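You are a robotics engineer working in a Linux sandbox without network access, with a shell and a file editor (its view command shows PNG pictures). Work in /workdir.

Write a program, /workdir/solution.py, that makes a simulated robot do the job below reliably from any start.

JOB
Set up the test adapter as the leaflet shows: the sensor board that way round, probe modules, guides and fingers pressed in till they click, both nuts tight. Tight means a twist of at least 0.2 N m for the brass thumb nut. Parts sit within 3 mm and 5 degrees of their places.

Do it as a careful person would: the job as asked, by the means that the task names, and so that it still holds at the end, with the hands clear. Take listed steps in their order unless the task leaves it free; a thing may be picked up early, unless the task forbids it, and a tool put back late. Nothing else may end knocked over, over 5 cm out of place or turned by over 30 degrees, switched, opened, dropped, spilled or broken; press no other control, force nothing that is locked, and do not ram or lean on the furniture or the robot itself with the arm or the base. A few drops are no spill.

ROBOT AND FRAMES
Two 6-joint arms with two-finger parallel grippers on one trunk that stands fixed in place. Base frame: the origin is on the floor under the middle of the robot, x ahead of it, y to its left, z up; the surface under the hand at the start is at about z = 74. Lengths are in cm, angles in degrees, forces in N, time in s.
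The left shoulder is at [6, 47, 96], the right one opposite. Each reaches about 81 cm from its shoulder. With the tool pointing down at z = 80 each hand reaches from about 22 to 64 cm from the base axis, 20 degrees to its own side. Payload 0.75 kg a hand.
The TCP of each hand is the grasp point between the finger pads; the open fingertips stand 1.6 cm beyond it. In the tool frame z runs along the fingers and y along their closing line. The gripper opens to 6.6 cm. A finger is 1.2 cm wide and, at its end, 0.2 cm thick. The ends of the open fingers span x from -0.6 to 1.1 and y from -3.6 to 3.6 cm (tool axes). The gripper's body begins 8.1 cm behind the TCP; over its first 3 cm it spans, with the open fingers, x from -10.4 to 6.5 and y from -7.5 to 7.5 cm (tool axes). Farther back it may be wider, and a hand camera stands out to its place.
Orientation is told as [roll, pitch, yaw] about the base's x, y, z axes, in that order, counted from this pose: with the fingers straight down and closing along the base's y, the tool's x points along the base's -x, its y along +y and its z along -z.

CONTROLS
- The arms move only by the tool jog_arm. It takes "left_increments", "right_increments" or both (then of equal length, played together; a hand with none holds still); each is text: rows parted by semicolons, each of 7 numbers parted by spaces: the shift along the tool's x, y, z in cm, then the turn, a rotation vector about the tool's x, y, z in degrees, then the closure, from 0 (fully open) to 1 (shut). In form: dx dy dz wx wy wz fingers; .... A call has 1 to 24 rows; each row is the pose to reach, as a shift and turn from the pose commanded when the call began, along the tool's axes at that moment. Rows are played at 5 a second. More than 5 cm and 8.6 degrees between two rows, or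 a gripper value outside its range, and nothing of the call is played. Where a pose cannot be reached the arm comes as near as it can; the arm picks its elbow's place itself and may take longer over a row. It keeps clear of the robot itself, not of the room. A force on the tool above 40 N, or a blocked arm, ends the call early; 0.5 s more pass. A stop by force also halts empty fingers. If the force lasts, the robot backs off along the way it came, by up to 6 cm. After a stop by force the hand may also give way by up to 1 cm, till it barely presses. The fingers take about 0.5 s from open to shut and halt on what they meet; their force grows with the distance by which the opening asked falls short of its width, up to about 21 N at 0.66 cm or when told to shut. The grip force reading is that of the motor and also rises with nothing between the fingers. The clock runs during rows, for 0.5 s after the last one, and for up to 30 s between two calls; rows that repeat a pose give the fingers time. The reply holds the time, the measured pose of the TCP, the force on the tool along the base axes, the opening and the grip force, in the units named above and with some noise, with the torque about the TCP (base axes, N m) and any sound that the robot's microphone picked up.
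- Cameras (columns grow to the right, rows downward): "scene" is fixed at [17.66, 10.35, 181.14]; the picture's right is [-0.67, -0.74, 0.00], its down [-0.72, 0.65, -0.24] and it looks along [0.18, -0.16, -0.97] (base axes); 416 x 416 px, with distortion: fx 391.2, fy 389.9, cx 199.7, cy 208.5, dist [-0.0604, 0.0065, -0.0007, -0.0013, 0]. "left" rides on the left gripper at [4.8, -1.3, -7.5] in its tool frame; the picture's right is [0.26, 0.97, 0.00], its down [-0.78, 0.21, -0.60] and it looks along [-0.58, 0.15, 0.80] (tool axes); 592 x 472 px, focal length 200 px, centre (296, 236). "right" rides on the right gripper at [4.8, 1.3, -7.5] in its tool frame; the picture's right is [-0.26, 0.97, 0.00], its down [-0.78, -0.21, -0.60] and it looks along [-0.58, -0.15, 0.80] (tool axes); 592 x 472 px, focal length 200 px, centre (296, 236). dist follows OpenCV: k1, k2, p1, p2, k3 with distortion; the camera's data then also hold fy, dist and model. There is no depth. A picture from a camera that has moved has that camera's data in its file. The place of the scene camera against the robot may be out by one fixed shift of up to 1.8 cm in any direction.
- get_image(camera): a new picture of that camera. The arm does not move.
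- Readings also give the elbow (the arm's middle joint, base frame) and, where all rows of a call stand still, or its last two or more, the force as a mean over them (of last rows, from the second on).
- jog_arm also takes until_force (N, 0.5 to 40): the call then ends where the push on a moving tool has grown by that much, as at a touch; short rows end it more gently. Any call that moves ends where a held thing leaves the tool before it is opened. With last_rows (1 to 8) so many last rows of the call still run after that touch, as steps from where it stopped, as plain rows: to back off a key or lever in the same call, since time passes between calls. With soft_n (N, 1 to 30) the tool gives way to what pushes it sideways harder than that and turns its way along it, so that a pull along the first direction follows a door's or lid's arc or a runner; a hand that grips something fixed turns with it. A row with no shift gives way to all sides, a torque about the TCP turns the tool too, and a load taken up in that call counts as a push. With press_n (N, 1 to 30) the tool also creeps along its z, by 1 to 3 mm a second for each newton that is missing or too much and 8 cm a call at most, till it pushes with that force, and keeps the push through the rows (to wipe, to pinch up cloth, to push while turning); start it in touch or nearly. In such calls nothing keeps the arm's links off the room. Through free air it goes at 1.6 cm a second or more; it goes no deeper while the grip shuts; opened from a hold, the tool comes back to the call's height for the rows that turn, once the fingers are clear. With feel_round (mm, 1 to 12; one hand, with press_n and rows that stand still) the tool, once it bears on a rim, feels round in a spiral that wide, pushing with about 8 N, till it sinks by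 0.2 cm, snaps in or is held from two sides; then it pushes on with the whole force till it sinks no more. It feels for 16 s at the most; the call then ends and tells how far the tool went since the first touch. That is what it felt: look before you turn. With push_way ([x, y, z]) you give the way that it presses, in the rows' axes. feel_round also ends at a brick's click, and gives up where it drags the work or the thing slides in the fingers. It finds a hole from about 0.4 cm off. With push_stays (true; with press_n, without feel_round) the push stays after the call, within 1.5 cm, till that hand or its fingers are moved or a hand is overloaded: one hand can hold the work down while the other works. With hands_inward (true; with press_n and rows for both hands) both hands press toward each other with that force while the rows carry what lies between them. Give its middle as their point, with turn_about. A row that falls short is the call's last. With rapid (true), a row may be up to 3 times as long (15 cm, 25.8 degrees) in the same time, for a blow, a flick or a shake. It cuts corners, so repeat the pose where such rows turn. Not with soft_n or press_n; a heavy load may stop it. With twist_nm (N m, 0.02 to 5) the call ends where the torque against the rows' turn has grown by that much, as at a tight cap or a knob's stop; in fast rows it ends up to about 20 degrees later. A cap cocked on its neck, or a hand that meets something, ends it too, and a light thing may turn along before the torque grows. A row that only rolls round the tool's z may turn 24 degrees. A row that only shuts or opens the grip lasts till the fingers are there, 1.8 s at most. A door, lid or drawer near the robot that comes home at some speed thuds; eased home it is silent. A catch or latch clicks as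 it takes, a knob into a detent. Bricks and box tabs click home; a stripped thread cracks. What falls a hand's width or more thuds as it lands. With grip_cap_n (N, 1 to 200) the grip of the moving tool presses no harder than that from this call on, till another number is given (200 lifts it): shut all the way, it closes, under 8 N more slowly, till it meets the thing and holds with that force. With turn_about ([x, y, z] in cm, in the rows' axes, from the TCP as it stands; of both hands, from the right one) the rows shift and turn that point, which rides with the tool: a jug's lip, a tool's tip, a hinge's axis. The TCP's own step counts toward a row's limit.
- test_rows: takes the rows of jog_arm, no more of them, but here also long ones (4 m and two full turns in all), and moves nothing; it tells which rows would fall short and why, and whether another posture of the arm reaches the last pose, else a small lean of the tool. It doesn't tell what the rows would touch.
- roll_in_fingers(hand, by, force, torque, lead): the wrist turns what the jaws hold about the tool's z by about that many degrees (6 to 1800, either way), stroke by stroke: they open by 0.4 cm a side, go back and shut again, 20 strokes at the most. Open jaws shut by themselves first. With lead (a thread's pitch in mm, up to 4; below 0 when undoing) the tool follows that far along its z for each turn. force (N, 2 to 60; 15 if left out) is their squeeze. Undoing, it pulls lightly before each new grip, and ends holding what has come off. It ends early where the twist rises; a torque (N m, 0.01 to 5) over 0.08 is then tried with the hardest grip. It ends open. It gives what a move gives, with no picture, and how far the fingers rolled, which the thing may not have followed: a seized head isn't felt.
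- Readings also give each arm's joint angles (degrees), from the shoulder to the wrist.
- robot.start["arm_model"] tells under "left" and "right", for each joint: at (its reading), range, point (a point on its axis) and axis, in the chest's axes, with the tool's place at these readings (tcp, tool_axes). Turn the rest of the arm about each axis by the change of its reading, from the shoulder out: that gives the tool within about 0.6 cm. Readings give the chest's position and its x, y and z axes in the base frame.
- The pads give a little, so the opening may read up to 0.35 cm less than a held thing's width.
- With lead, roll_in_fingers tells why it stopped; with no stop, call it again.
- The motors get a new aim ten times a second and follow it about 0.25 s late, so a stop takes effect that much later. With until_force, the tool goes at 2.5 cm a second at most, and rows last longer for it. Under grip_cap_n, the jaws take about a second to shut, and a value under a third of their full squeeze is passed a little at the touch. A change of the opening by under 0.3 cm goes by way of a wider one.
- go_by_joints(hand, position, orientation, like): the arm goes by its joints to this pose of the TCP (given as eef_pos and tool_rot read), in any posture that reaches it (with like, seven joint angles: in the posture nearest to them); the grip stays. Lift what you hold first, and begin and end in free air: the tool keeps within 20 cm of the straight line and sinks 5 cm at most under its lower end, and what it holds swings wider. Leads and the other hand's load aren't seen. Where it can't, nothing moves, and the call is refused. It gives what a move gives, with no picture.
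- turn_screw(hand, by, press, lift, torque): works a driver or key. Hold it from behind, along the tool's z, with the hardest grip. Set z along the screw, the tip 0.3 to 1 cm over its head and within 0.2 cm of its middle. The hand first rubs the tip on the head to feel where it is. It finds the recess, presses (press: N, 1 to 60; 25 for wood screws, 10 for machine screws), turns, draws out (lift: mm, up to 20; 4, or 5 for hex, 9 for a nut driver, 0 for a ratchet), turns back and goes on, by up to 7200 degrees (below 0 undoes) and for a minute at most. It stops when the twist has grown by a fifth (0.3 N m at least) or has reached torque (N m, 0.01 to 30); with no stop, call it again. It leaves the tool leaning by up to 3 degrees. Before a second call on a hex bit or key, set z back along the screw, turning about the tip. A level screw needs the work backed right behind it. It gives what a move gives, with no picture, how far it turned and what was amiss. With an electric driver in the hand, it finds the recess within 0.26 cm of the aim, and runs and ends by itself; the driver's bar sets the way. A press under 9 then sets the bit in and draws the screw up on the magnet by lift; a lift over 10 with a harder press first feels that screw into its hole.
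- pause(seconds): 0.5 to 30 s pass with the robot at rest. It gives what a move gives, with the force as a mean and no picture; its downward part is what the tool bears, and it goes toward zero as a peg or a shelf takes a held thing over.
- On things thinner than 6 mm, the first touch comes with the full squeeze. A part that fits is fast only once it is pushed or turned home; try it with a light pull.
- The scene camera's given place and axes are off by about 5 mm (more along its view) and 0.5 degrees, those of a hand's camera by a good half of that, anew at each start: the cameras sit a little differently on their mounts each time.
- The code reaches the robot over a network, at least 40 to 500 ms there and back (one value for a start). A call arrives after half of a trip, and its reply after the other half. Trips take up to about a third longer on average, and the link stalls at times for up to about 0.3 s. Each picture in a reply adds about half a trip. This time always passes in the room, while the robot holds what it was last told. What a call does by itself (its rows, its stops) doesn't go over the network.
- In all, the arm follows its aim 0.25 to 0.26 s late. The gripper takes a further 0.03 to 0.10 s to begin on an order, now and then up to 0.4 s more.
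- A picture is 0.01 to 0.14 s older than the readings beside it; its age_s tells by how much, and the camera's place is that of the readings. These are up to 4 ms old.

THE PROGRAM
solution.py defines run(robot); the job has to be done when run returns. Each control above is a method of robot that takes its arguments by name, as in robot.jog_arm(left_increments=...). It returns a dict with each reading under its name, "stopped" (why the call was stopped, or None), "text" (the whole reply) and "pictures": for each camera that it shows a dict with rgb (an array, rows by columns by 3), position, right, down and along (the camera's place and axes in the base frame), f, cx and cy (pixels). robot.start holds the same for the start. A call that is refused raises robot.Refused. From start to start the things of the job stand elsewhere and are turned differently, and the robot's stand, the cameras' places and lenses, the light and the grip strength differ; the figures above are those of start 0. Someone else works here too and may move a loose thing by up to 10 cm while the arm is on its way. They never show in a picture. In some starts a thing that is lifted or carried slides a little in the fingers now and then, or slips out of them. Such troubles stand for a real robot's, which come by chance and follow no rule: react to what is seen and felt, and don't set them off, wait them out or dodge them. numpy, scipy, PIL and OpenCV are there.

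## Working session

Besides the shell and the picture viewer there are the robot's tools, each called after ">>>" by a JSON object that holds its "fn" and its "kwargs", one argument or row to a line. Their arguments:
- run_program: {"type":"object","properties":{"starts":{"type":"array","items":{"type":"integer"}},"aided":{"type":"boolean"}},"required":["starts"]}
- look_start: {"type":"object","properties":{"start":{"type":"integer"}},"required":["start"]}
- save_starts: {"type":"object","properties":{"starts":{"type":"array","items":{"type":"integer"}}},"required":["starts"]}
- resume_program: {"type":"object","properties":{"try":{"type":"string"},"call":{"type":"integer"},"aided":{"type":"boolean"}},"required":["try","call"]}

Start 0 reads:
t: 0.0
left_eef_pos: [34.45, 7.43, 99.6]
left_tool_rot: [0.6, 0.6, -0.3]
left_ft_force: [-0.1, -0.6, -0.5]
left_moment: [-0.01, -0.01, 0.0]
left_width: 6.6
left_gripper_force: 0.0
left_joint angles: [54.2, 27.2, 0.0, 63.5, 0.1, 90.2, 53.9]
left_elbow: [17.13, 31.73, 119.84]
right_eef_pos: [33.65, -24.86, 110.0]
right_tool_rot: [-0.5, 0.4, 0.0]
right_ft_force: [0.2, -0.2, -0.8]
right_moment: [0.03, 0.04, 0.0]
right_width: 6.61
right_gripper_force: 0.0
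right_joint angles: [38.8, 0.0, 0.0, 82.4, -0.1, 98.3, 38.7]
right_elbow: [10.35, -43.23, 126.16]
chest position: [-0.02, 0.01, 96.01]
chest axes: [[1.0, -0.0002, 0.0], [0.0002, 1.0, 0.0], [0.0, 0.0, 1.0]]
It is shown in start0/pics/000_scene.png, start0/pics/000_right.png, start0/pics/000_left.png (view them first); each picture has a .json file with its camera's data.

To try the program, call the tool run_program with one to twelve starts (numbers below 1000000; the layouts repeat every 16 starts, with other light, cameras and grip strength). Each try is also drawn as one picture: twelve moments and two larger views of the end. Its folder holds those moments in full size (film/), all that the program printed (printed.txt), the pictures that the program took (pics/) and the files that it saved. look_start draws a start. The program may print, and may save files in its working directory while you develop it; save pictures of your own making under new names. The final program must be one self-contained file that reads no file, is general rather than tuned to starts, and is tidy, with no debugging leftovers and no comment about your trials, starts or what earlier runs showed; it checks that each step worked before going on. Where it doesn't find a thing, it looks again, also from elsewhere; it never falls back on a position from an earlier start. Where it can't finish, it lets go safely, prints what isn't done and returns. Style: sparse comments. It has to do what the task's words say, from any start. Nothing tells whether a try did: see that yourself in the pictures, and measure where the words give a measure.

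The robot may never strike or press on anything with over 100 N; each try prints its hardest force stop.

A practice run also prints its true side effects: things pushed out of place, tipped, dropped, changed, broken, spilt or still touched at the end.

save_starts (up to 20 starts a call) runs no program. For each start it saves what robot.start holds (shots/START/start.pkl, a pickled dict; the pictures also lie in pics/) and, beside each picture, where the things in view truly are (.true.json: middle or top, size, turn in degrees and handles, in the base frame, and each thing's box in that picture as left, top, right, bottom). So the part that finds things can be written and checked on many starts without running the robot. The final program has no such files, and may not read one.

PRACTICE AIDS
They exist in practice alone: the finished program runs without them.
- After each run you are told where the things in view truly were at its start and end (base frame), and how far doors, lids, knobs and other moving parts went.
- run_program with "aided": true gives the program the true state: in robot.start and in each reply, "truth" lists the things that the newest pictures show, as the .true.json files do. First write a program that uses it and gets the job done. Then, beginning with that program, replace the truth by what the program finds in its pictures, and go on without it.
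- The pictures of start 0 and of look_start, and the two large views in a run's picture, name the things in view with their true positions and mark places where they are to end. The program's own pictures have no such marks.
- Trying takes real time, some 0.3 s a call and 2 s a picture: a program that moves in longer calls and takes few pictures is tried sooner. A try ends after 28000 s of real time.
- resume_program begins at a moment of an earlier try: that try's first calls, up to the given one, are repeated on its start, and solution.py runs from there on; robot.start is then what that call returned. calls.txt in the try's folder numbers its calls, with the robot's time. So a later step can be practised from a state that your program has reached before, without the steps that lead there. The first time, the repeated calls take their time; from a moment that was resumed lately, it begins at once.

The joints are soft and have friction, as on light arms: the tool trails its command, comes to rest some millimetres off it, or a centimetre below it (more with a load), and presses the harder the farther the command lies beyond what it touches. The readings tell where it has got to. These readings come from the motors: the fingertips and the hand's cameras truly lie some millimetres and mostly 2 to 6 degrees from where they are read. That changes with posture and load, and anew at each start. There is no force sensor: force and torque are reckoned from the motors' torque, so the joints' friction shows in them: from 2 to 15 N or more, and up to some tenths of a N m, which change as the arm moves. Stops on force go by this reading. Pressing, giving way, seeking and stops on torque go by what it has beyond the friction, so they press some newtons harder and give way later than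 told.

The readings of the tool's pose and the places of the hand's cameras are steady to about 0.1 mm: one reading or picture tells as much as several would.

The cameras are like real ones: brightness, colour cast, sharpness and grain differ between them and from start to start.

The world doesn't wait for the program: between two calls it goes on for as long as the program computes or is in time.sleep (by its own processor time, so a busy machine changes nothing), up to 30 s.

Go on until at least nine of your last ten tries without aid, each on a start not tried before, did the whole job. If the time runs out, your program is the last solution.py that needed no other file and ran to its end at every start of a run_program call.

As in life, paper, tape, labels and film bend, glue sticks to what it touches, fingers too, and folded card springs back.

```bash
cd /workdir; ls -laR . | head -50; nproc; free -g; python3 -c "import numpy, scipy, cv2; print(numpy.__version__, scipy.__version__, cv2.__version__)"; for f in start0/pics/*.json; do echo $f; cat $f; echo; done
```

```text
.:
total 16
drwxr-xr-x  4 agent agent 4096 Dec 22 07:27 .
drwxr-xr-x 22 root  root  4096 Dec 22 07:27 ..
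drwxr-xr-x  2 agent agent 4096 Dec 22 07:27 pics
drwxr-xr-x  3 agent agent 4096 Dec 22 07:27 start0

./pics:
total 8
drwxr-xr-x 2 agent agent 4096 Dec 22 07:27 .
drwxr-xr-x 4 agent agent 4096 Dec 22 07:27 ..

./start0:
total 12
drwxr-xr-x 3 agent agent 4096 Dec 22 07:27 .
drwxr-xr-x 4 agent agent 4096 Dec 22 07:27 ..
drwxr-xr-x 2 agent agent 4096 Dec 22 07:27 pics

./start0/pics:
total 960
drwxr-xr-x 2 agent agent   4096 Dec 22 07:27 .
drwxr-xr-x 3 agent agent   4096 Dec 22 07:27 ..
-rw-r--r-- 1 agent agent    193 Jan  1  1970 000_left.json
-rw-r--r-- 1 agent agent 365443 Jan  1  1970 000_left.png
-rw-r--r-- 1 agent agent    196 Jan  1  1970 000_right.json
-rw-r--r-- 1 agent agent 338895 Jan  1  1970 000_right.png
-rw-r--r-- 1 agent agent    275 Jan  1  1970 000_scene.json
-rw-r--r-- 1 agent agent 253291 Jan  1  1970 000_scene.png
2
               total        used        free      shared  buff/cache   available
Mem:               3           0           3           0           0           3
Swap:              0           0           0
2.3.5 1.16.1 4.12.0
start0/pics/000_left.json
{"position": [29.65, 6.1, 107.08], "right": [-0.2526, 0.9674, 0.0127], "down": [0.7824, 0.1965, 0.591], "along": [0.5692, 0.1593, -0.8065], "f": 200.4, "cx": 296.0, "cy": 236.0, "age_s": 0.055}
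start0/pics/000_right.json
{"position": [28.88, -23.5, 117.46], "right": [0.2546, 0.967, -0.0109], "down": [0.7803, -0.1988, 0.593], "along": [0.5712, -0.1595, -0.8051], "f": 200.4, "cx": 296.0, "cy": 236.0, "age_s": 0.041}
start0/pics/000_scene.json
{"position": [17.66, 10.35, 181.14], "right": [-0.6699, -0.7424, 0.0], "down": [-0.72, 0.6496, -0.2442], "along": [0.1813, -0.1636, -0.9697], "f": 391.2, "cx": 199.7, "cy": 208.5, "fy": 389.9, "dist": [-0.0604, 0.0065, -0.0007, -0.0013, 0], "model": "radial", "age_s": 0.061}
```

View /workdir/start0/pics/000_scene.png

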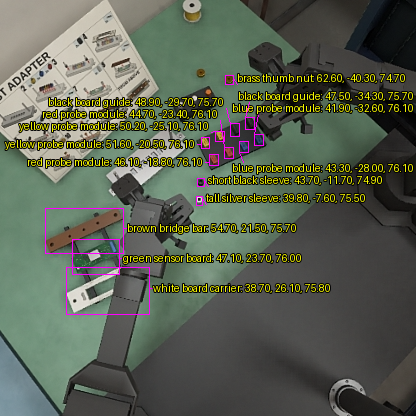

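View /workdir/start0/pics/000_right.png

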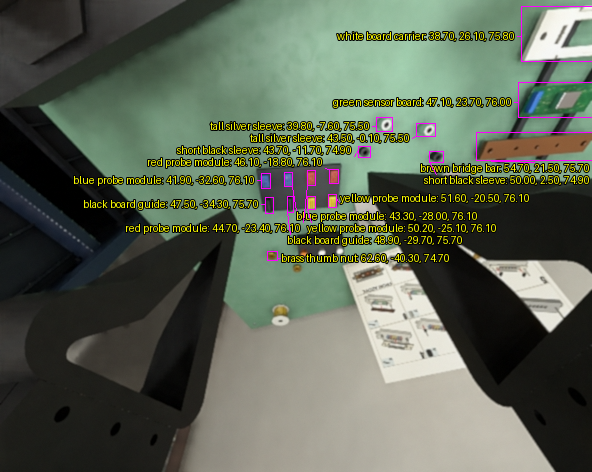

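View /workdir/start0/pics/000_left.png

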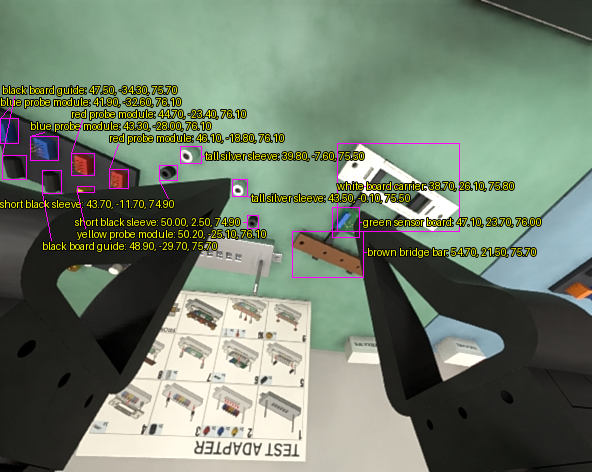

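>>> {"fn": "save_starts", "kwargs": {
  "starts": [0,1,2,3,4,5,6,7,8,9,10,11,12,13,14,15]
}}

```text
shots/0: start.pkl, pics/000_scene.true.json, pics/000_right.true.json, pics/000_left.true.json
shots/1: start.pkl, pics/000_scene.true.json, pics/000_right.true.json, pics/000_left.true.json
shots/2: start.pkl, pics/000_scene.true.json, pics/000_right.true.json, pics/000_left.true.json
shots/3: start.pkl, pics/000_scene.true.json, pics/000_right.true.json, pics/000_left.true.json
shots/4: start.pkl, pics/000_scene.true.json, pics/000_right.true.json, pics/000_left.true.json
shots/5: start.pkl, pics/000_scene.true.json, pics/000_right.true.json, pics/000_left.true.json
shots/6: start.pkl, pics/000_scene.true.json, pics/000_right.true.json, pics/000_left.true.json
shots/7: start.pkl, pics/000_scene.true.json, pics/000_right.true.json, pics/000_left.true.json
shots/8: start.pkl, pics/000_scene.true.json, pics/000_right.true.json, pics/000_left.true.json
shots/9: start.pkl, pics/000_scene.true.json, pics/000_right.true.json, pics/000_left.true.json
shots/10: start.pkl, pics/000_scene.true.json, pics/000_right.true.json, pics/000_left.true.json
shots/11: start.pkl, pics/000_scene.true.json, pics/000_right.true.json, pics/000_left.true.json
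shots/12: start.pkl, pics/000_scene.true.json, pics/000_right.true.json, pics/000_left.true.json
shots/13: start.pkl, pics/000_scene.true.json, pics/000_right.true.json, pics/000_left.true.json
shots/14: start.pkl, pics/000_scene.true.json, pics/000_right.true.json, pics/000_left.true.json
shots/15: start.pkl, pics/000_scene.true.json, pics/000_right.true.json, pics/000_left.true.json
```

```bash
cd /workdir; ls -la shots/0 shots/0/pics; cat shots/0/pics/000_scene.true.json; echo; python3 -c "
import pickle
s=pickle.load(open('shots/0/start.pkl','rb'))
for k,v in s.items():
    if k=='pictures':
        for c,p in v.items(): print(c,{a:(b if a!='rgb' else b.shape) for a,b in p.items()})
    else: print(k,':',v)
"
```

```text
shots/0:
total 2164
drwxr-xr-x  3 agent agent    4096 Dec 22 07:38 .
drwxr-xr-x 18 agent agent    4096 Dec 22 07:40 ..
drwxr-xr-x  2 agent agent    4096 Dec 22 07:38 pics
-rw-r--r--  1 agent agent 2200410 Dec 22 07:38 start.pkl

shots/0/pics:
total 932
drwxr-xr-x 2 agent agent   4096 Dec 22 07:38 .
drwxr-xr-x 3 agent agent   4096 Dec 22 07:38 ..
-rw-r--r-- 1 agent agent    193 Jan  1  1970 000_left.json
-rw-r--r-- 1 agent agent 354605 Jan  1  1970 000_left.png
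-rw-r--r-- 1 agent agent   2674 Jan  1  1970 000_left.true.json
-rw-r--r-- 1 agent agent    196 Jan  1  1970 000_right.json
-rw-r--r-- 1 agent agent 323177 Jan  1  1970 000_right.png
-rw-r--r-- 1 agent agent   2742 Jan  1  1970 000_right.true.json
-rw-r--r-- 1 agent agent    275 Jan  1  1970 000_scene.json
-rw-r--r-- 1 agent agent 238353 Jan  1  1970 000_scene.png
-rw-r--r-- 1 agent agent   2683 Jan  1  1970 000_scene.true.json
{"time_s": 0.0, "things": [{"name": "white board carrier", "centre": [38.7, 26.1, 75.8], "size": [21.6, 5.6, 1.3], "yaw": -106.0, "tilt": 0, "foot_top_z": [75.2, 76.4], "box": [66, 267, 149, 314]}, {"name": "green sensor board", "centre": [47.1, 23.7, 76.0], "size": [12.4, 4.6, 1.6], "yaw": -106.0, "tilt": 0, "foot_top_z": [75.2, 76.8], "box": [72, 239, 119, 274]}, {"name": "brown bridge bar", "centre": [54.7, 21.5, 75.7], "size": [21.6, 3.6, 1.0], "yaw": -106.0, "tilt": 0, "foot_top_z": [75.2, 76.2], "box": [45, 208, 123, 253]}, {"name": "short black sleeve", "centre": [43.7, -11.7, 74.9], "size": [1.8, 1.8, 1.8], "yaw": -129.0, "tilt": 0, "foot_top_z": [74.0, 75.8], "box": [197, 178, 204, 186]}, {"name": "tall silver sleeve", "centre": [43.5, -0.1, 75.5], "size": [1.8, 1.8, 3.0], "yaw": -101.0, "tilt": 0, "foot_top_z": [74.0, 77.0]}, {"name": "short black sleeve", "centre": [50.0, 2.5, 74.9], "size": [1.8, 1.8, 1.8], "yaw": -61.0, "tilt": 0, "foot_top_z": [74.0, 75.8]}, {"name": "tall silver sleeve", "centre": [39.8, -7.6, 75.5], "size": [1.8, 1.8, 3.0], "yaw": -73.0, "tilt": 0, "foot_top_z": [74.0, 77.0], "box": [196, 196, 202, 205]}, {"name": "red probe module", "centre": [46.1, -18.8, 76.1], "size": [1.5, 2.6, 3.2], "yaw": -107.0, "tilt": 0, "foot_top_z": [74.5, 77.7], "box": [209, 154, 218, 165]}, {"name": "blue probe module", "centre": [43.3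, -28.0, 76.1], "size": [1.5, 2.6, 3.2], "yaw": -107.0, "tilt": 0, "foot_top_z": [74.5, 77.7], "box": [239, 141, 248, 152]}, {"name": "yellow probe module", "centre": [51.6, -20.5, 76.1], "size": [1.5, 2.6, 3.2], "yaw": -107.0, "tilt": 0, "foot_top_z": [74.5, 77.7], "box": [201, 137, 209, 148]}, {"name": "yellow probe module", "centre": [50.2, -25.1, 76.1], "size": [1.5, 2.6, 3.2], "yaw": -107.0, "tilt": 0, "foot_top_z": [74.5, 77.7], "box": [215, 131, 224, 141]}, {"name": "red probe module", "centre": [44.7, -23.4, 76.1], "size": [1.5, 2.6, 3.2], "yaw": -107.0, "tilt": 0, "foot_top_z": [74.5, 77.7], "box": [224, 147, 233, 158]}, {"name": "blue probe module", "centre": [41.9, -32.6, 76.1], "size": [1.5, 2.6, 3.2], "yaw": -107.0, "tilt": 0, "foot_top_z": [74.5, 77.7], "box": [254, 134, 263, 145]}, {"name": "black board guide", "centre": [48.9, -29.7, 75.7], "size": [1.2, 3.2, 2.2], "yaw": -107.0, "tilt": 0, "foot_top_z": [74.6, 76.8], "box": [230, 123, 239, 136]}, {"name": "brass thumb nut", "centre": [62.6, -40.3, 74.7], "size": [2.6, 2.6, 1.4], "yaw": -94.0, "tilt": 0, "foot_top_z": [74.0, 75.4], "box": [225, 75, 233, 84]}, {"name": "black board guide", "centre": [47.5, -34.3, 75.7], "size": [1.2, 3.2, 2.2], "yaw": -107.0, "tilt": 0, "foot_top_z": [74.6, 76.8], "box": [245, 117, 254, 129]}]}
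stopped : None
text : t: 0.0
left_eef_pos: [34.45, 7.43, 99.6]
left_tool_rot: [0.6, 0.6, -0.3]
left_ft_force: [-0.1, -0.6, -0.5]
left_moment: [-0.01, -0.01, 0.0]
left_width: 6.6
left_gripper_force: 0.0
left_joint angles: [54.2, 27.2, 0.0, 63.5, 0.1, 90.2, 53.9]
left_elbow: [17.13, 31.73, 119.84]
right_eef_pos: [33.65, -24.86, 110.0]
right_tool_rot: [-0.5, 0.4, 0.0]
right_ft_force: [0.2, -0.2, -0.8]
right_moment: [0.03, 0.04, 0.0]
right_width: 6.61
right_gripper_force: 0.0
right_joint angles: [38.8, 0.0, 0.0, 82.4, -0.1, 98.3, 38.7]
right_elbow: [10.35, -43.23, 126.16]
chest position: [-0.02, 0.01, 96.01]
chest axes: [[1.0, -0.0002, 0.0], [0.0002, 1.0, 0.0], [0.0, 0.0, 1.0]]
t : 0.0
left_eef_pos : [34.45, 7.43, 99.6]
left_tool_rot : [0.6, 0.6, -0.3]
left_ft_force : [-0.1, -0.6, -0.5]
left_moment : [-0.01, -0.01, 0.0]
left_width : 6.6
left_gripper_force : 0.0
left_joint angles : [54.2, 27.2, 0.0, 63.5, 0.1, 90.2, 53.9]
left_elbow : [17.13, 31.73, 119.84]
right_eef_pos : [33.65, -24.86, 110.0]
right_tool_rot : [-0.5, 0.4, 0.0]
right_ft_force : [0.2, -0.2, -0.8]
right_moment : [0.03, 0.04, 0.0]
right_width : 6.61
right_gripper_force : 0.0
right_joint angles : [38.8, 0.0, 0.0, 82.4, -0.1, 98.3, 38.7]
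right_elbow : [10.35, -43.23, 126.16]
chest position : [-0.02, 0.01, 96.01]
chest axes : [[1.0, -0.0002, 0.0], [0.0002, 1.0, 0.0], [0.0, 0.0, 1.0]]
scene {'position': array([ 17.66,  10.35, 181.14]), 'right': array([-0.6699, -0.7424,  0.    ]), 'down': array([-0.72  ,  0.6496, -0.2442]), 'along': array([ 0.1813, -0.1636, -0.9697]), 'f': 391.2, 'cx': 199.7, 'cy': 208.5, 'fy': 389.9, 'dist': array([-0.0604,  0.0065, -0.0007, -0.0013,  0.    ]), 'model': 'radial', 'age_s': 0.061, 'rgb': (416, 416, 3)}
right {'position': array([ 28.88, -23.5 , 117.46]), 'right': array([ 0.2546,  0.967 , -0.0109]), 'down': array([ 0.7803, -0.1988,  0.593 ]), 'along': array([ 0.5712, -0.1595, -0.8051]), 'f': 200.4, 'cx': 296.0, 'cy': 236.0, 'age_s': 0.041, 'rgb': (472, 592, 3)}
left {'position': array([ 29.65,   6.1 , 107.08]), 'right': array([-0.2526,  0.9674,  0.0127]), 'down': array([0.7824, 0.1965, 0.591 ]), 'along': array([ 0.5692,  0.1593, -0.8065]), 'f': 200.4, 'cx': 296.0, 'cy': 236.0, 'age_s': 0.055, 'rgb': (472, 592, 3)}
arm_model : {'left': {'at': [54.24, 27.25, 0.0, 63.48, 0.14, 90.17, 53.91], 'range': [[-175.0, 175.0], [-104.0, 70.0], [0.0, 0.0], [2.0, 178.0], [-175.0, 175.0], [-105.0, 126.0], [-175.0, 175.0]], 'point': [[6.0, 47.0, -4.8], [6.0, 47.0, 0.0], [6.0, 47.0, 0.0], [17.12, 31.56, 23.94], [28.81, 15.33, 23.69], [34.65, 7.22, 23.57], [34.53, 7.33, 13.09]], 'axis': [[0.0, 0.0, -1.0], [0.8115, 0.5844, 0.0], [0.0, 0.0, 0.0], [0.8115, 0.5844, 0.0], [-0.5843, 0.8114, 0.0126], [0.8115, 0.5844, -0.0025], [0.0111, -0.0111, 0.9999]], 'slides': [False, False, False, False, False, False, False], 'tcp': [34.44, 7.44, 3.59], 'tool_axes': [[-0.9999, 0.005, 0.0104], [0.0051, 0.9999, 0.0111], [-0.0103, 0.0111, -0.9999]]}, 'right': {'at': [38.78, -0.04, 0.0, 82.43, -0.1, 98.31, 38.72], 'range':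 [[-175.0, 175.0], [-104.0, 70.0], [0.0, 0.0], [2.0, 178.0], [-175.0, 175.0], [-105.0, 126.0], [-175.0, 175.0]], 'point': [[6.0, -47.0, -4.81], [6.0, -47.0, 0.0], [6.0, -47.0, 0.0], [10.63, -43.28, 30.0], [26.08, -30.86, 32.65], [33.81, -24.66, 33.98], [33.72, -24.75, 23.5]], 'axis': [[0.0, 0.0, 1.0], [-0.6264, 0.7795, 0.0], [0.0, 0.0, 0.0], [-0.6264, 0.7795, 0.0], [0.7727, 0.6209, 0.1324], [-0.6262, 0.7797, -0.0017], [-0.0084, -0.009, -0.9999]], 'slides': [False, False, False, False, False, False, False], 'tcp': [33.65, -24.83, 14.0], 'tool_axes': [[-1.0, -0.0001, 0.0076], [-0.0001, 1.0, -0.009], [-0.0076, -0.009, -0.9999]]}}
```

```bash
cd /workdir; mkdir -p v; cat > mont.py <<'EOF'
import sys, cv2, numpy as np
def mont(files, out, cols=4, scale=1.0, labels=None):
    ims=[cv2.imread(f) if isinstance(f,str) else f for f in files]
    ims=[cv2.resize(i,None,fx=scale,fy=scale,interpolation=cv2.INTER_CUBIC) for i in ims]
    h=max(i.shape[0] for i in ims); w=max(i.shape[1] for i in ims)
    rows=(len(ims)+cols-1)//cols
    M=np.zeros((rows*h,cols*w,3),np.uint8)
    for k,i in enumerate(ims):
        r,c=divmod(k,cols); M[r*h:r*h+i.shape[0],c*w:c*w+i.shape[1]]=i
        l=labels[k] if labels else (files[k].split('/')[-1] if isinstance(files[k],str) else str(k))
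        cv2.putText(M,str(l),(c*w+3,r*h+14),0,0.45,(0,255,255),1)
    cv2.imwrite(out,M)
if __name__=='__main__':
    mont(sys.argv[4:],sys.argv[1],int(sys.argv[2]),float(sys.argv[3]))
EOF
python3 -c "
from mont import mont
mont([f'shots/{i}/pics/000_scene.png' for i in range(16)],'v/a.png',4,1.0,list(range(16)))
import cv2
i=cv2.imread('shots/0/pics/000_left.png'); cv2.imwrite('v/b.png',cv2.resize(cv2.rotate(i[280:472,60:330],cv2.ROTATE_180),None,fx=5,fy=5,interpolation=cv2.INTER_CUBIC))
i=cv2.imread('shots/0/pics/000_scene.png'); cv2.imwrite('v/c.png',cv2.resize(i[0:330,0:330],None,fx=4,fy=4,interpolation=cv2.INTER_CUBIC))
"
```

```text
(no output)
```

View /workdir/v/a.png

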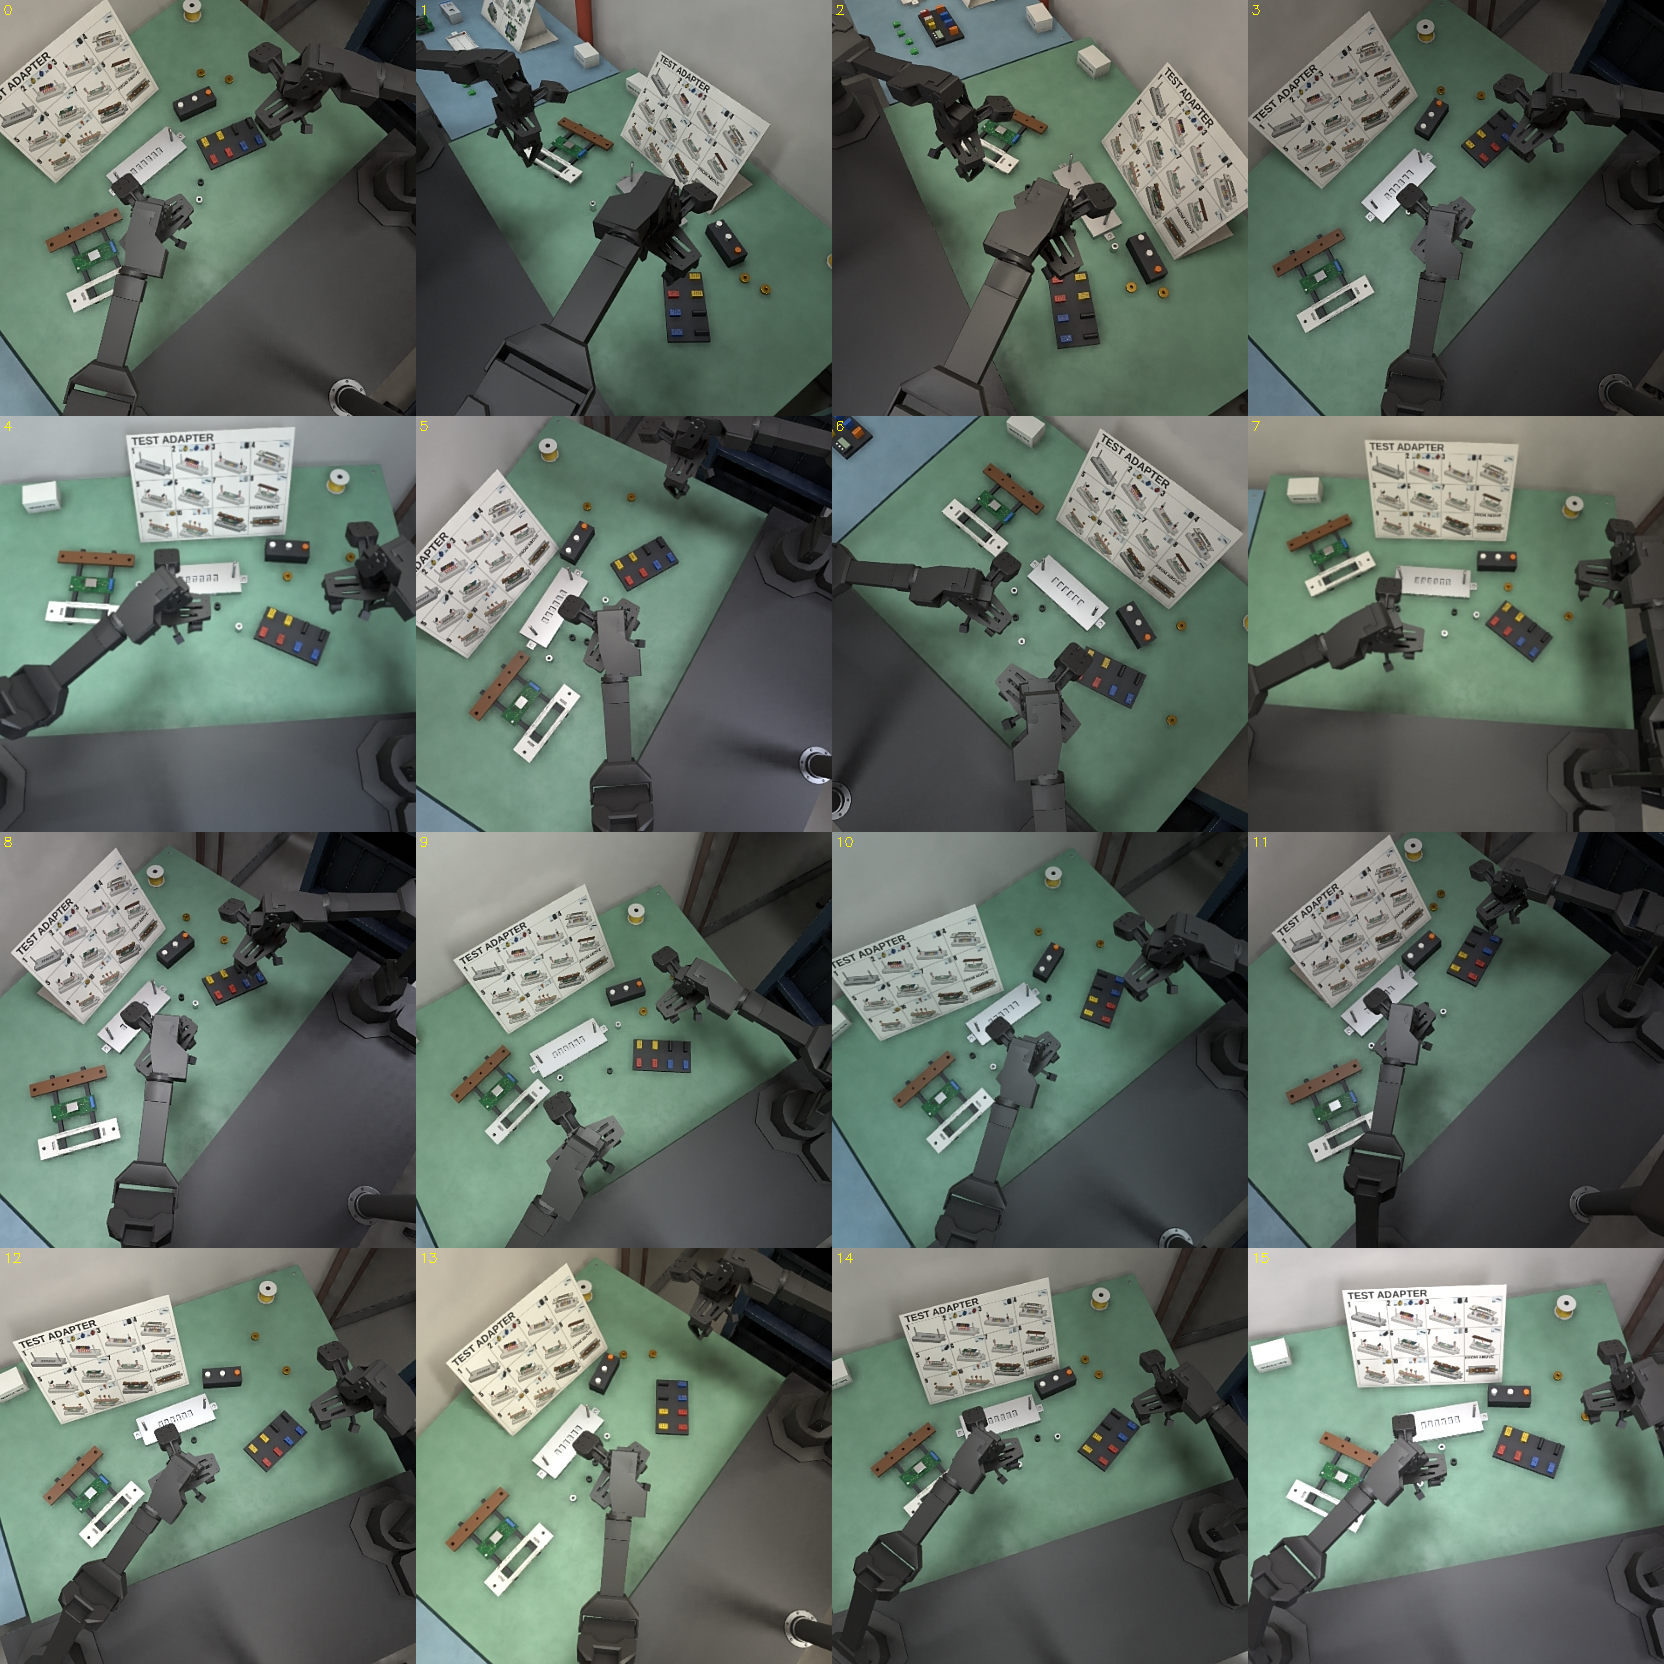

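View /workdir/v/b.png

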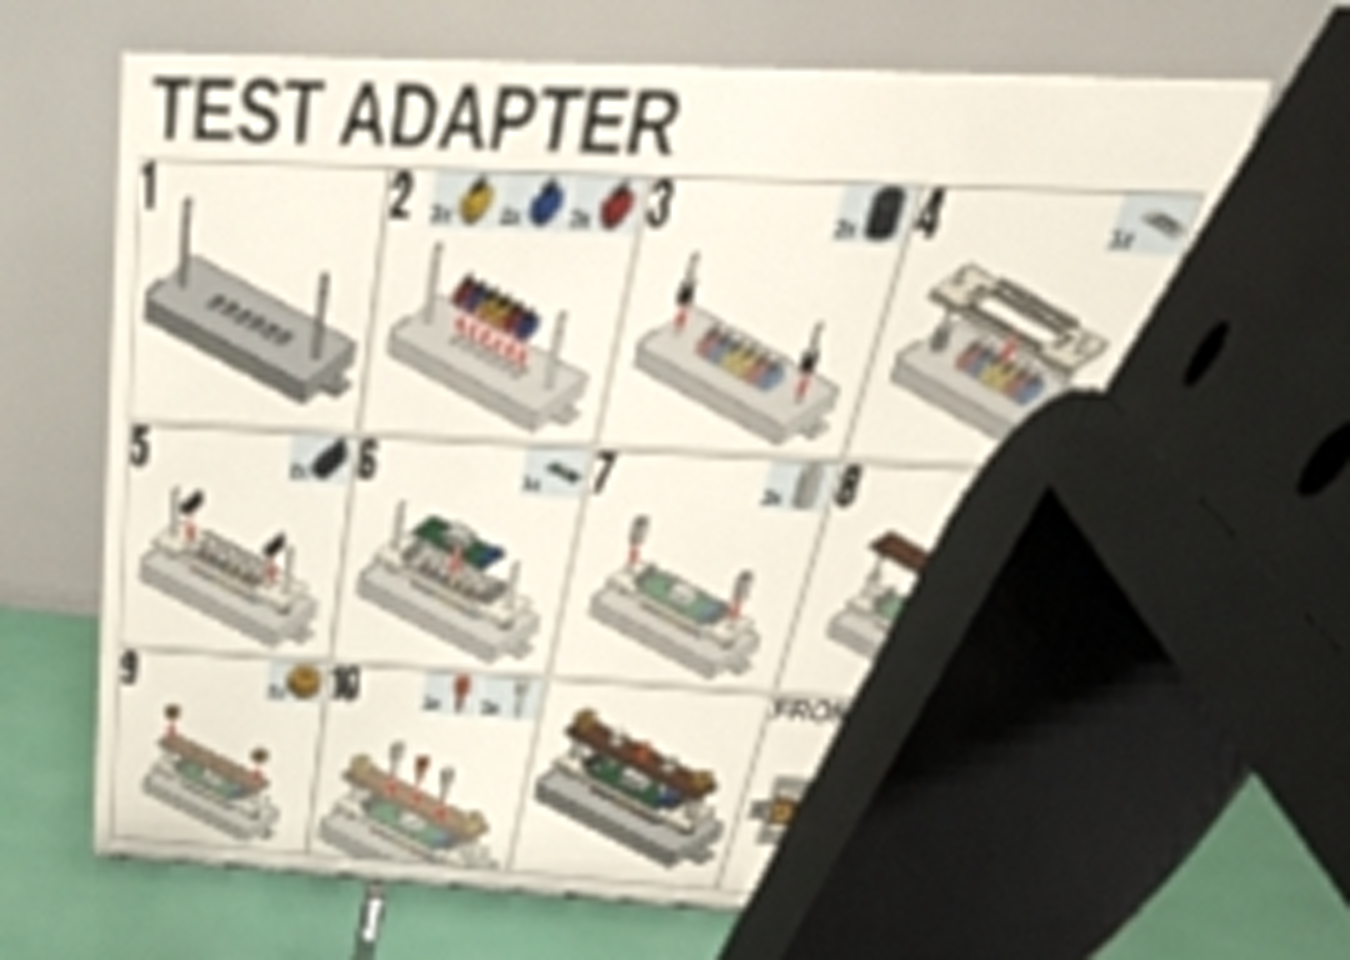

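View /workdir/v/c.png

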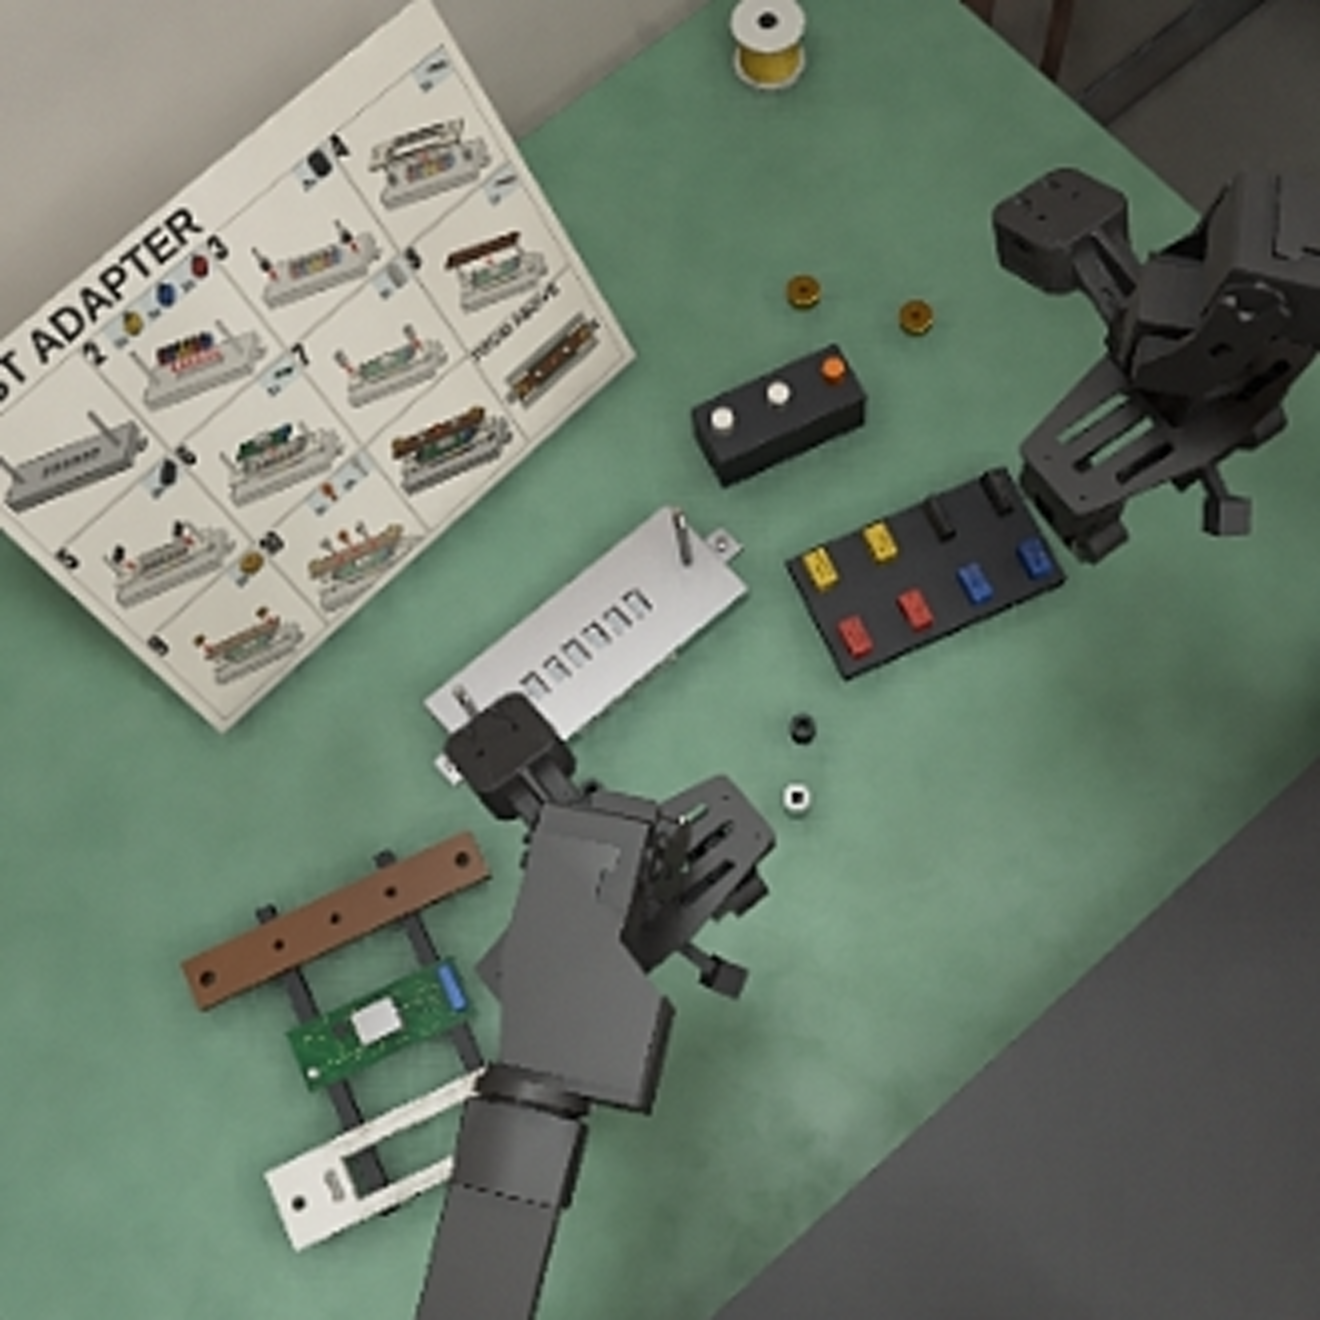

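```bash
cd /workdir; python3 -c "
from mont import mont
mont([f'shots/{i}/pics/000_left.png' for i in range(16)],'v/a.png',4,0.8,list(range(16)))
mont([f'shots/{i}/pics/000_right.png' for i in range(16)],'v/b.png',4,0.8,list(range(16)))
import json,pickle
for i in range(16):
    s=pickle.load(open(f'shots/{i}/start.pkl','rb'))
    T={}
    for c in ['scene','left','right']:
        for t in json.load(open(f'shots/{i}/pics/000_{c}.true.json'))['things']:
            T[(t['name'],tuple(t['centre']))]=t
    print(i,s['left_eef_pos'],s['right_eef_pos'],s['chest position'],s['pictures']['scene']['position'],s['pictures']['left']['f'],s['pictures']['right']['f'])
    print('   ',' | '.join(f'{k[0].split()[0]} {k[0].split()[-1]} {k[1][0]},{k[1][1]},{t[\"yaw\"]:.0f}' for k,t in sorted(T.items()) if 'module' not in k[0]))
print({k[0]:(t['size'],t['foot_top_z']) for k,t in T.items()})
"
```

```text
0 [34.45, 7.43, 99.6] [33.65, -24.86, 110.0] [-0.02, 0.01, 96.01] [ 17.66  10.35 181.14] 200.4 200.4
    black guide 47.5,-34.3,-107 | black guide 48.9,-29.7,-107 | brass nut 62.6,-40.3,-94 | brown bar 54.7,21.5,-106 | green board 47.1,23.7,-106 | short sleeve 43.7,-11.7,-129 | short sleeve 50.0,2.5,-61 | tall sleeve 39.8,-7.6,-73 | tall sleeve 43.5,-0.1,-101 | white carrier 38.7,26.1,-106
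1 [28.49, 4.54, 106.37] [35.16, -32.69, 104.59] [0.0, -0.0, 96.02] [  9.79 -57.   166.  ] 200.4 200.4
    black guide 44.9,-41.6,-124 | black guide 47.7,-37.7,-124 | brass nut 64.0,-37.1,-87 | brown bar 58.3,31.7,-72 | green board 50.8,29.2,-72 | short sleeve 43.1,-0.3,-94 | short sleeve 49.7,-2.2,-84 | tall sleeve 43.5,-12.8,-51 | tall sleeve 44.1,4.3,-103 | white carrier 42.4,26.4,-72
2 [28.77, 1.34, 103.79] [33.8, -24.64, 106.55] [0.01, 0.01, 95.99] [ 19.4  -46.85 169.97] 200.4 200.4
    black guide 40.2,-37.1,-111 | black guide 41.8,-32.6,-111 | brass nut 55.5,-31.5,-77 | brown bar 54.3,31.6,-61 | green board 47.4,27.7,-61 | short sleeve 45.7,6.2,-89 | short sleeve 49.9,-11.7,-71 | tall sleeve 40.1,-2.9,-79 | tall sleeve 57.3,-20.7,-90 | white carrier 39.7,23.4,-61
3 [35.16, 1.25, 99.48] [33.69, -24.81, 109.17] [-0.0, -0.01, 96.01] [ 25.04   9.87 184.39] 200.4 200.4
    black guide 50.2,-42.0,-94 | black guide 50.6,-37.3,-94 | brass nut 70.6,-35.9,-65 | brown bar 63.9,27.6,-107 | green board 56.3,29.9,-107 | short sleeve 42.8,-10.3,-90 | short sleeve 44.1,-3.5,-127 | tall sleeve 39.4,-6.0,-61 | tall sleeve 50.6,-0.1,-89 | white carrier 47.9,32.5,-107
4 [35.18, 2.01, 101.57] [35.91, -32.76, 106.5] [-0.01, -0.0, 95.99] [  6.56  -2.25 184.12] 200.4 200.4
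    black guide 40.2,-35.6,-118 | black guide 42.4,-31.4,-118 | brass nut 58.3,-29.0,-77 | brown bar 66.9,24.1,-98 | green board 59.1,25.2,-98 | short sleeve 46.4,4.3,-74 | short sleeve 50.5,-8.8,-120 | tall sleeve 43.8,-13.9,-85 | tall sleeve 57.6,12.0,-126 | white carrier 50.4,26.3,-98
5 [35.18, 1.31, 99.49] [40.26, -38.07, 105.79] [0.01, 0.0, 95.99] [ 27.02  16.59 182.46] 200.4 200.4
    black guide 41.8,-37.1,-119 | black guide 44.2,-32.9,-119 | brass nut 67.5,-37.2,-120 | brown bar 59.5,22.2,-97 | green board 51.7,23.2,-97 | short sleeve 45.2,-0.1,-88 | short sleeve 49.5,0.9,-66 | tall sleeve 46.7,-13.0,-58 | tall sleeve 51.5,9.3,-123 | white carrier 42.9,24.2,-97
6 [35.13, 1.83, 99.47] [29.48, -19.55, 110.51] [0.0, -0.0, 95.99] [ 28.32 -20.94 186.5 ] 200.4 200.4
    black guide 52.3,-29.8,-73 | black guide 53.7,-34.4,-73 | brass nut 73.4,-33.7,-104 | brown bar 71.1,29.4,-88 | green board 63.2,29.1,-88 | short sleeve 43.3,1.5,-115 | short sleeve 50.4,-2.1,-51 | tall sleeve 39.5,-4.7,-86 | tall sleeve 48.4,6.7,-58 | white carrier 54.4,28.7,-88
7 [28.76, 1.4, 104.11] [42.81, -41.63, 108.59] [0.0, 0.01, 96.0] [ 10.09 -11.53 182.04] 200.4 200.4
    black guide 43.0,-38.5,-127 | black guide 45.8,-34.6,-127 | brass nut 58.8,-27.4,-125 | brown bar 73.2,33.5,-57 | green board 66.6,29.1,-57 | short sleeve 49.2,5.7,-91 | short sleeve 49.4,-11.5,-115 | tall sleeve 42.0,-9.0,-129 | tall sleeve 48.4,-18.0,-55 | white carrier 59.2,24.3,-57
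8 [34.83, 5.05, 99.58] [33.15, -25.45, 104.16] [0.01, -0.01, 96.02] [ 11.41  22.94 184.93] 200.4 200.4
    black guide 42.3,-40.8,-115 | black guide 44.4,-36.4,-115 | brass nut 69.8,-42.1,-65 | brown bar 59.6,22.4,-125 | green board 53.1,26.9,-125 | short sleeve 44.8,-13.2,-98 | short sleeve 51.9,-18.1,-71 | tall sleeve 42.3,-3.4,-66 | tall sleeve 46.8,-18.6,-64 | white carrier 45.9,32.0,-125
9 [28.34, 5.35, 106.38] [43.69, -31.55, 103.72] [0.01, -0.01, 95.99] [ 23.73   1.17 185.15] 200.4 200.4
    black guide 39.5,-35.3,-124 | black guide 42.2,-31.3,-124 | brass nut 56.7,-30.8,-78 | brown bar 65.3,22.9,-74 | green board 57.7,20.8,-74 | short sleeve 45.5,-11.3,-73 | short sleeve 46.0,3.4,-55 | tall sleeve 51.2,2.8,-90 | tall sleeve 56.6,-21.1,-76 | white carrier 49.2,18.5,-74
10 [35.09, 2.48, 99.49] [33.0, -25.68, 112.08] [-0.02, 0.0, 96.0] [ 23.81  12.48 181.28] 200.4 200.4
    black guide 47.1,-33.4,-59 | black guide 49.6,-37.6,-59 | brass nut 75.1,-31.2,-112 | brown bar 56.4,27.0,-84 | green board 48.6,26.2,-84 | short sleeve 53.6,11.4,-74 | short sleeve 54.2,-18.9,-79 | tall sleeve 46.6,8.5,-115 | tall sleeve 51.4,-1.8,-90 | white carrier 39.8,25.3,-84
11 [34.84, 4.61, 102.31] [41.67, -34.6, 102.21] [-0.01, 0.01, 96.01] [  3.77  26.17 219.36] 200.4 200.4
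    black guide 52.1,-36.1,-75 | black guide 53.3,-40.7,-75 | brass nut 69.5,-37.9,-86 | brown bar 52.0,23.6,-109 | green board 44.6,26.1,-109 | short sleeve 47.1,-0.1,-64 | short sleeve 47.8,-12.5,-126 | tall sleeve 42.3,-14.1,-114 | tall sleeve 49.7,7.3,-88 | white carrier 36.2,29.0,-109
12 [35.2, 0.44, 99.5] [35.65, -34.12, 110.75] [-0.01, -0.03, 96.0] [ 23.21   1.05 188.36] 200.4 200.4
    black guide 44.7,-31.4,-68 | black guide 46.4,-35.8,-68 | brass nut 75.7,-38.4,-122 | brown bar 53.6,30.5,-65 | green board 46.4,27.2,-65 | short sleeve 50.5,-7.0,-94 | short sleeve 50.5,0.3,-66 | tall sleeve 39.4,-1.7,-80 | tall sleeve 41.5,5.5,-73 | white carrier 38.4,23.4,-65
13 [35.2, 1.33, 99.48] [41.48, -39.57, 108.16] [-0.0, 0.01, 95.99] [ 24.49  16.5  182.98] 200.4 200.4
    black guide 44.4,-32.8,-55 | black guide 47.1,-36.8,-55 | brass nut 63.6,-37.7,-86 | brown bar 64.0,29.5,-94 | green board 56.1,30.0,-94 | short sleeve 46.4,1.1,-56 | short sleeve 48.1,-3.9,-117 | tall sleeve 46.2,8.4,-90 | tall sleeve 50.1,-12.1,-126 | white carrier 47.3,30.6,-94
14 [35.01, 3.72, 102.74] [35.48, -37.74, 103.95] [-0.0, -0.01, 95.98] [  0.85   5.75 212.81] 200.4 200.4
    black guide 46.0,-33.7,-58 | black guide 48.5,-37.8,-58 | brass nut 63.3,-38.0,-109 | brown bar 58.1,25.6,-66 | green board 50.9,22.4,-66 | short sleeve 44.1,-1.3,-95 | short sleeve 49.2,-13.0,-84 | tall sleeve 42.6,-5.0,-103 | tall sleeve 47.2,-18.5,-58 | white carrier 42.8,18.9,-66
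15 [34.74, 5.64, 102.64] [39.45, -37.47, 111.25] [-0.0, 0.02, 96.01] [  2.65   2.98 215.21] 200.4 200.4
    black guide 44.6,-34.6,-122 | black guide 47.1,-30.5,-122 | brass nut 67.0,-40.6,-102 | brown bar 54.0,20.3,-127 | green board 47.7,25.1,-127 | short sleeve 42.7,-1.6,-112 | short sleeve 46.6,-5.8,-118 | tall sleeve 41.9,4.4,-59 | tall sleeve 50.9,-3.2,-83 | white carrier 40.6,30.3,-127
{'white board carrier': ([21.6, 5.6, 1.3], [75.2, 76.4]), 'green sensor board': ([12.4, 4.6, 1.6], [75.2, 76.8]), 'brown bridge bar': ([21.6, 3.6, 1.0], [75.2, 76.2]), 'short black sleeve': ([1.8, 1.8, 1.8], [74.0, 75.8]), 'tall silver sleeve': ([1.8, 1.8, 3.0], [74.0, 77.0]), 'red probe module': ([1.5, 2.6, 3.2], [74.5, 77.7]), 'blue probe module': ([1.5, 2.6, 3.2], [74.5, 77.7]), 'yellow probe module': ([1.5, 2.6, 3.2], [74.5, 77.7]), 'black board guide': ([1.2, 3.2, 2.2], [74.6, 76.8]), 'brass thumb nut': ([2.6, 2.6, 1.4], [74.0, 75.4])}
```

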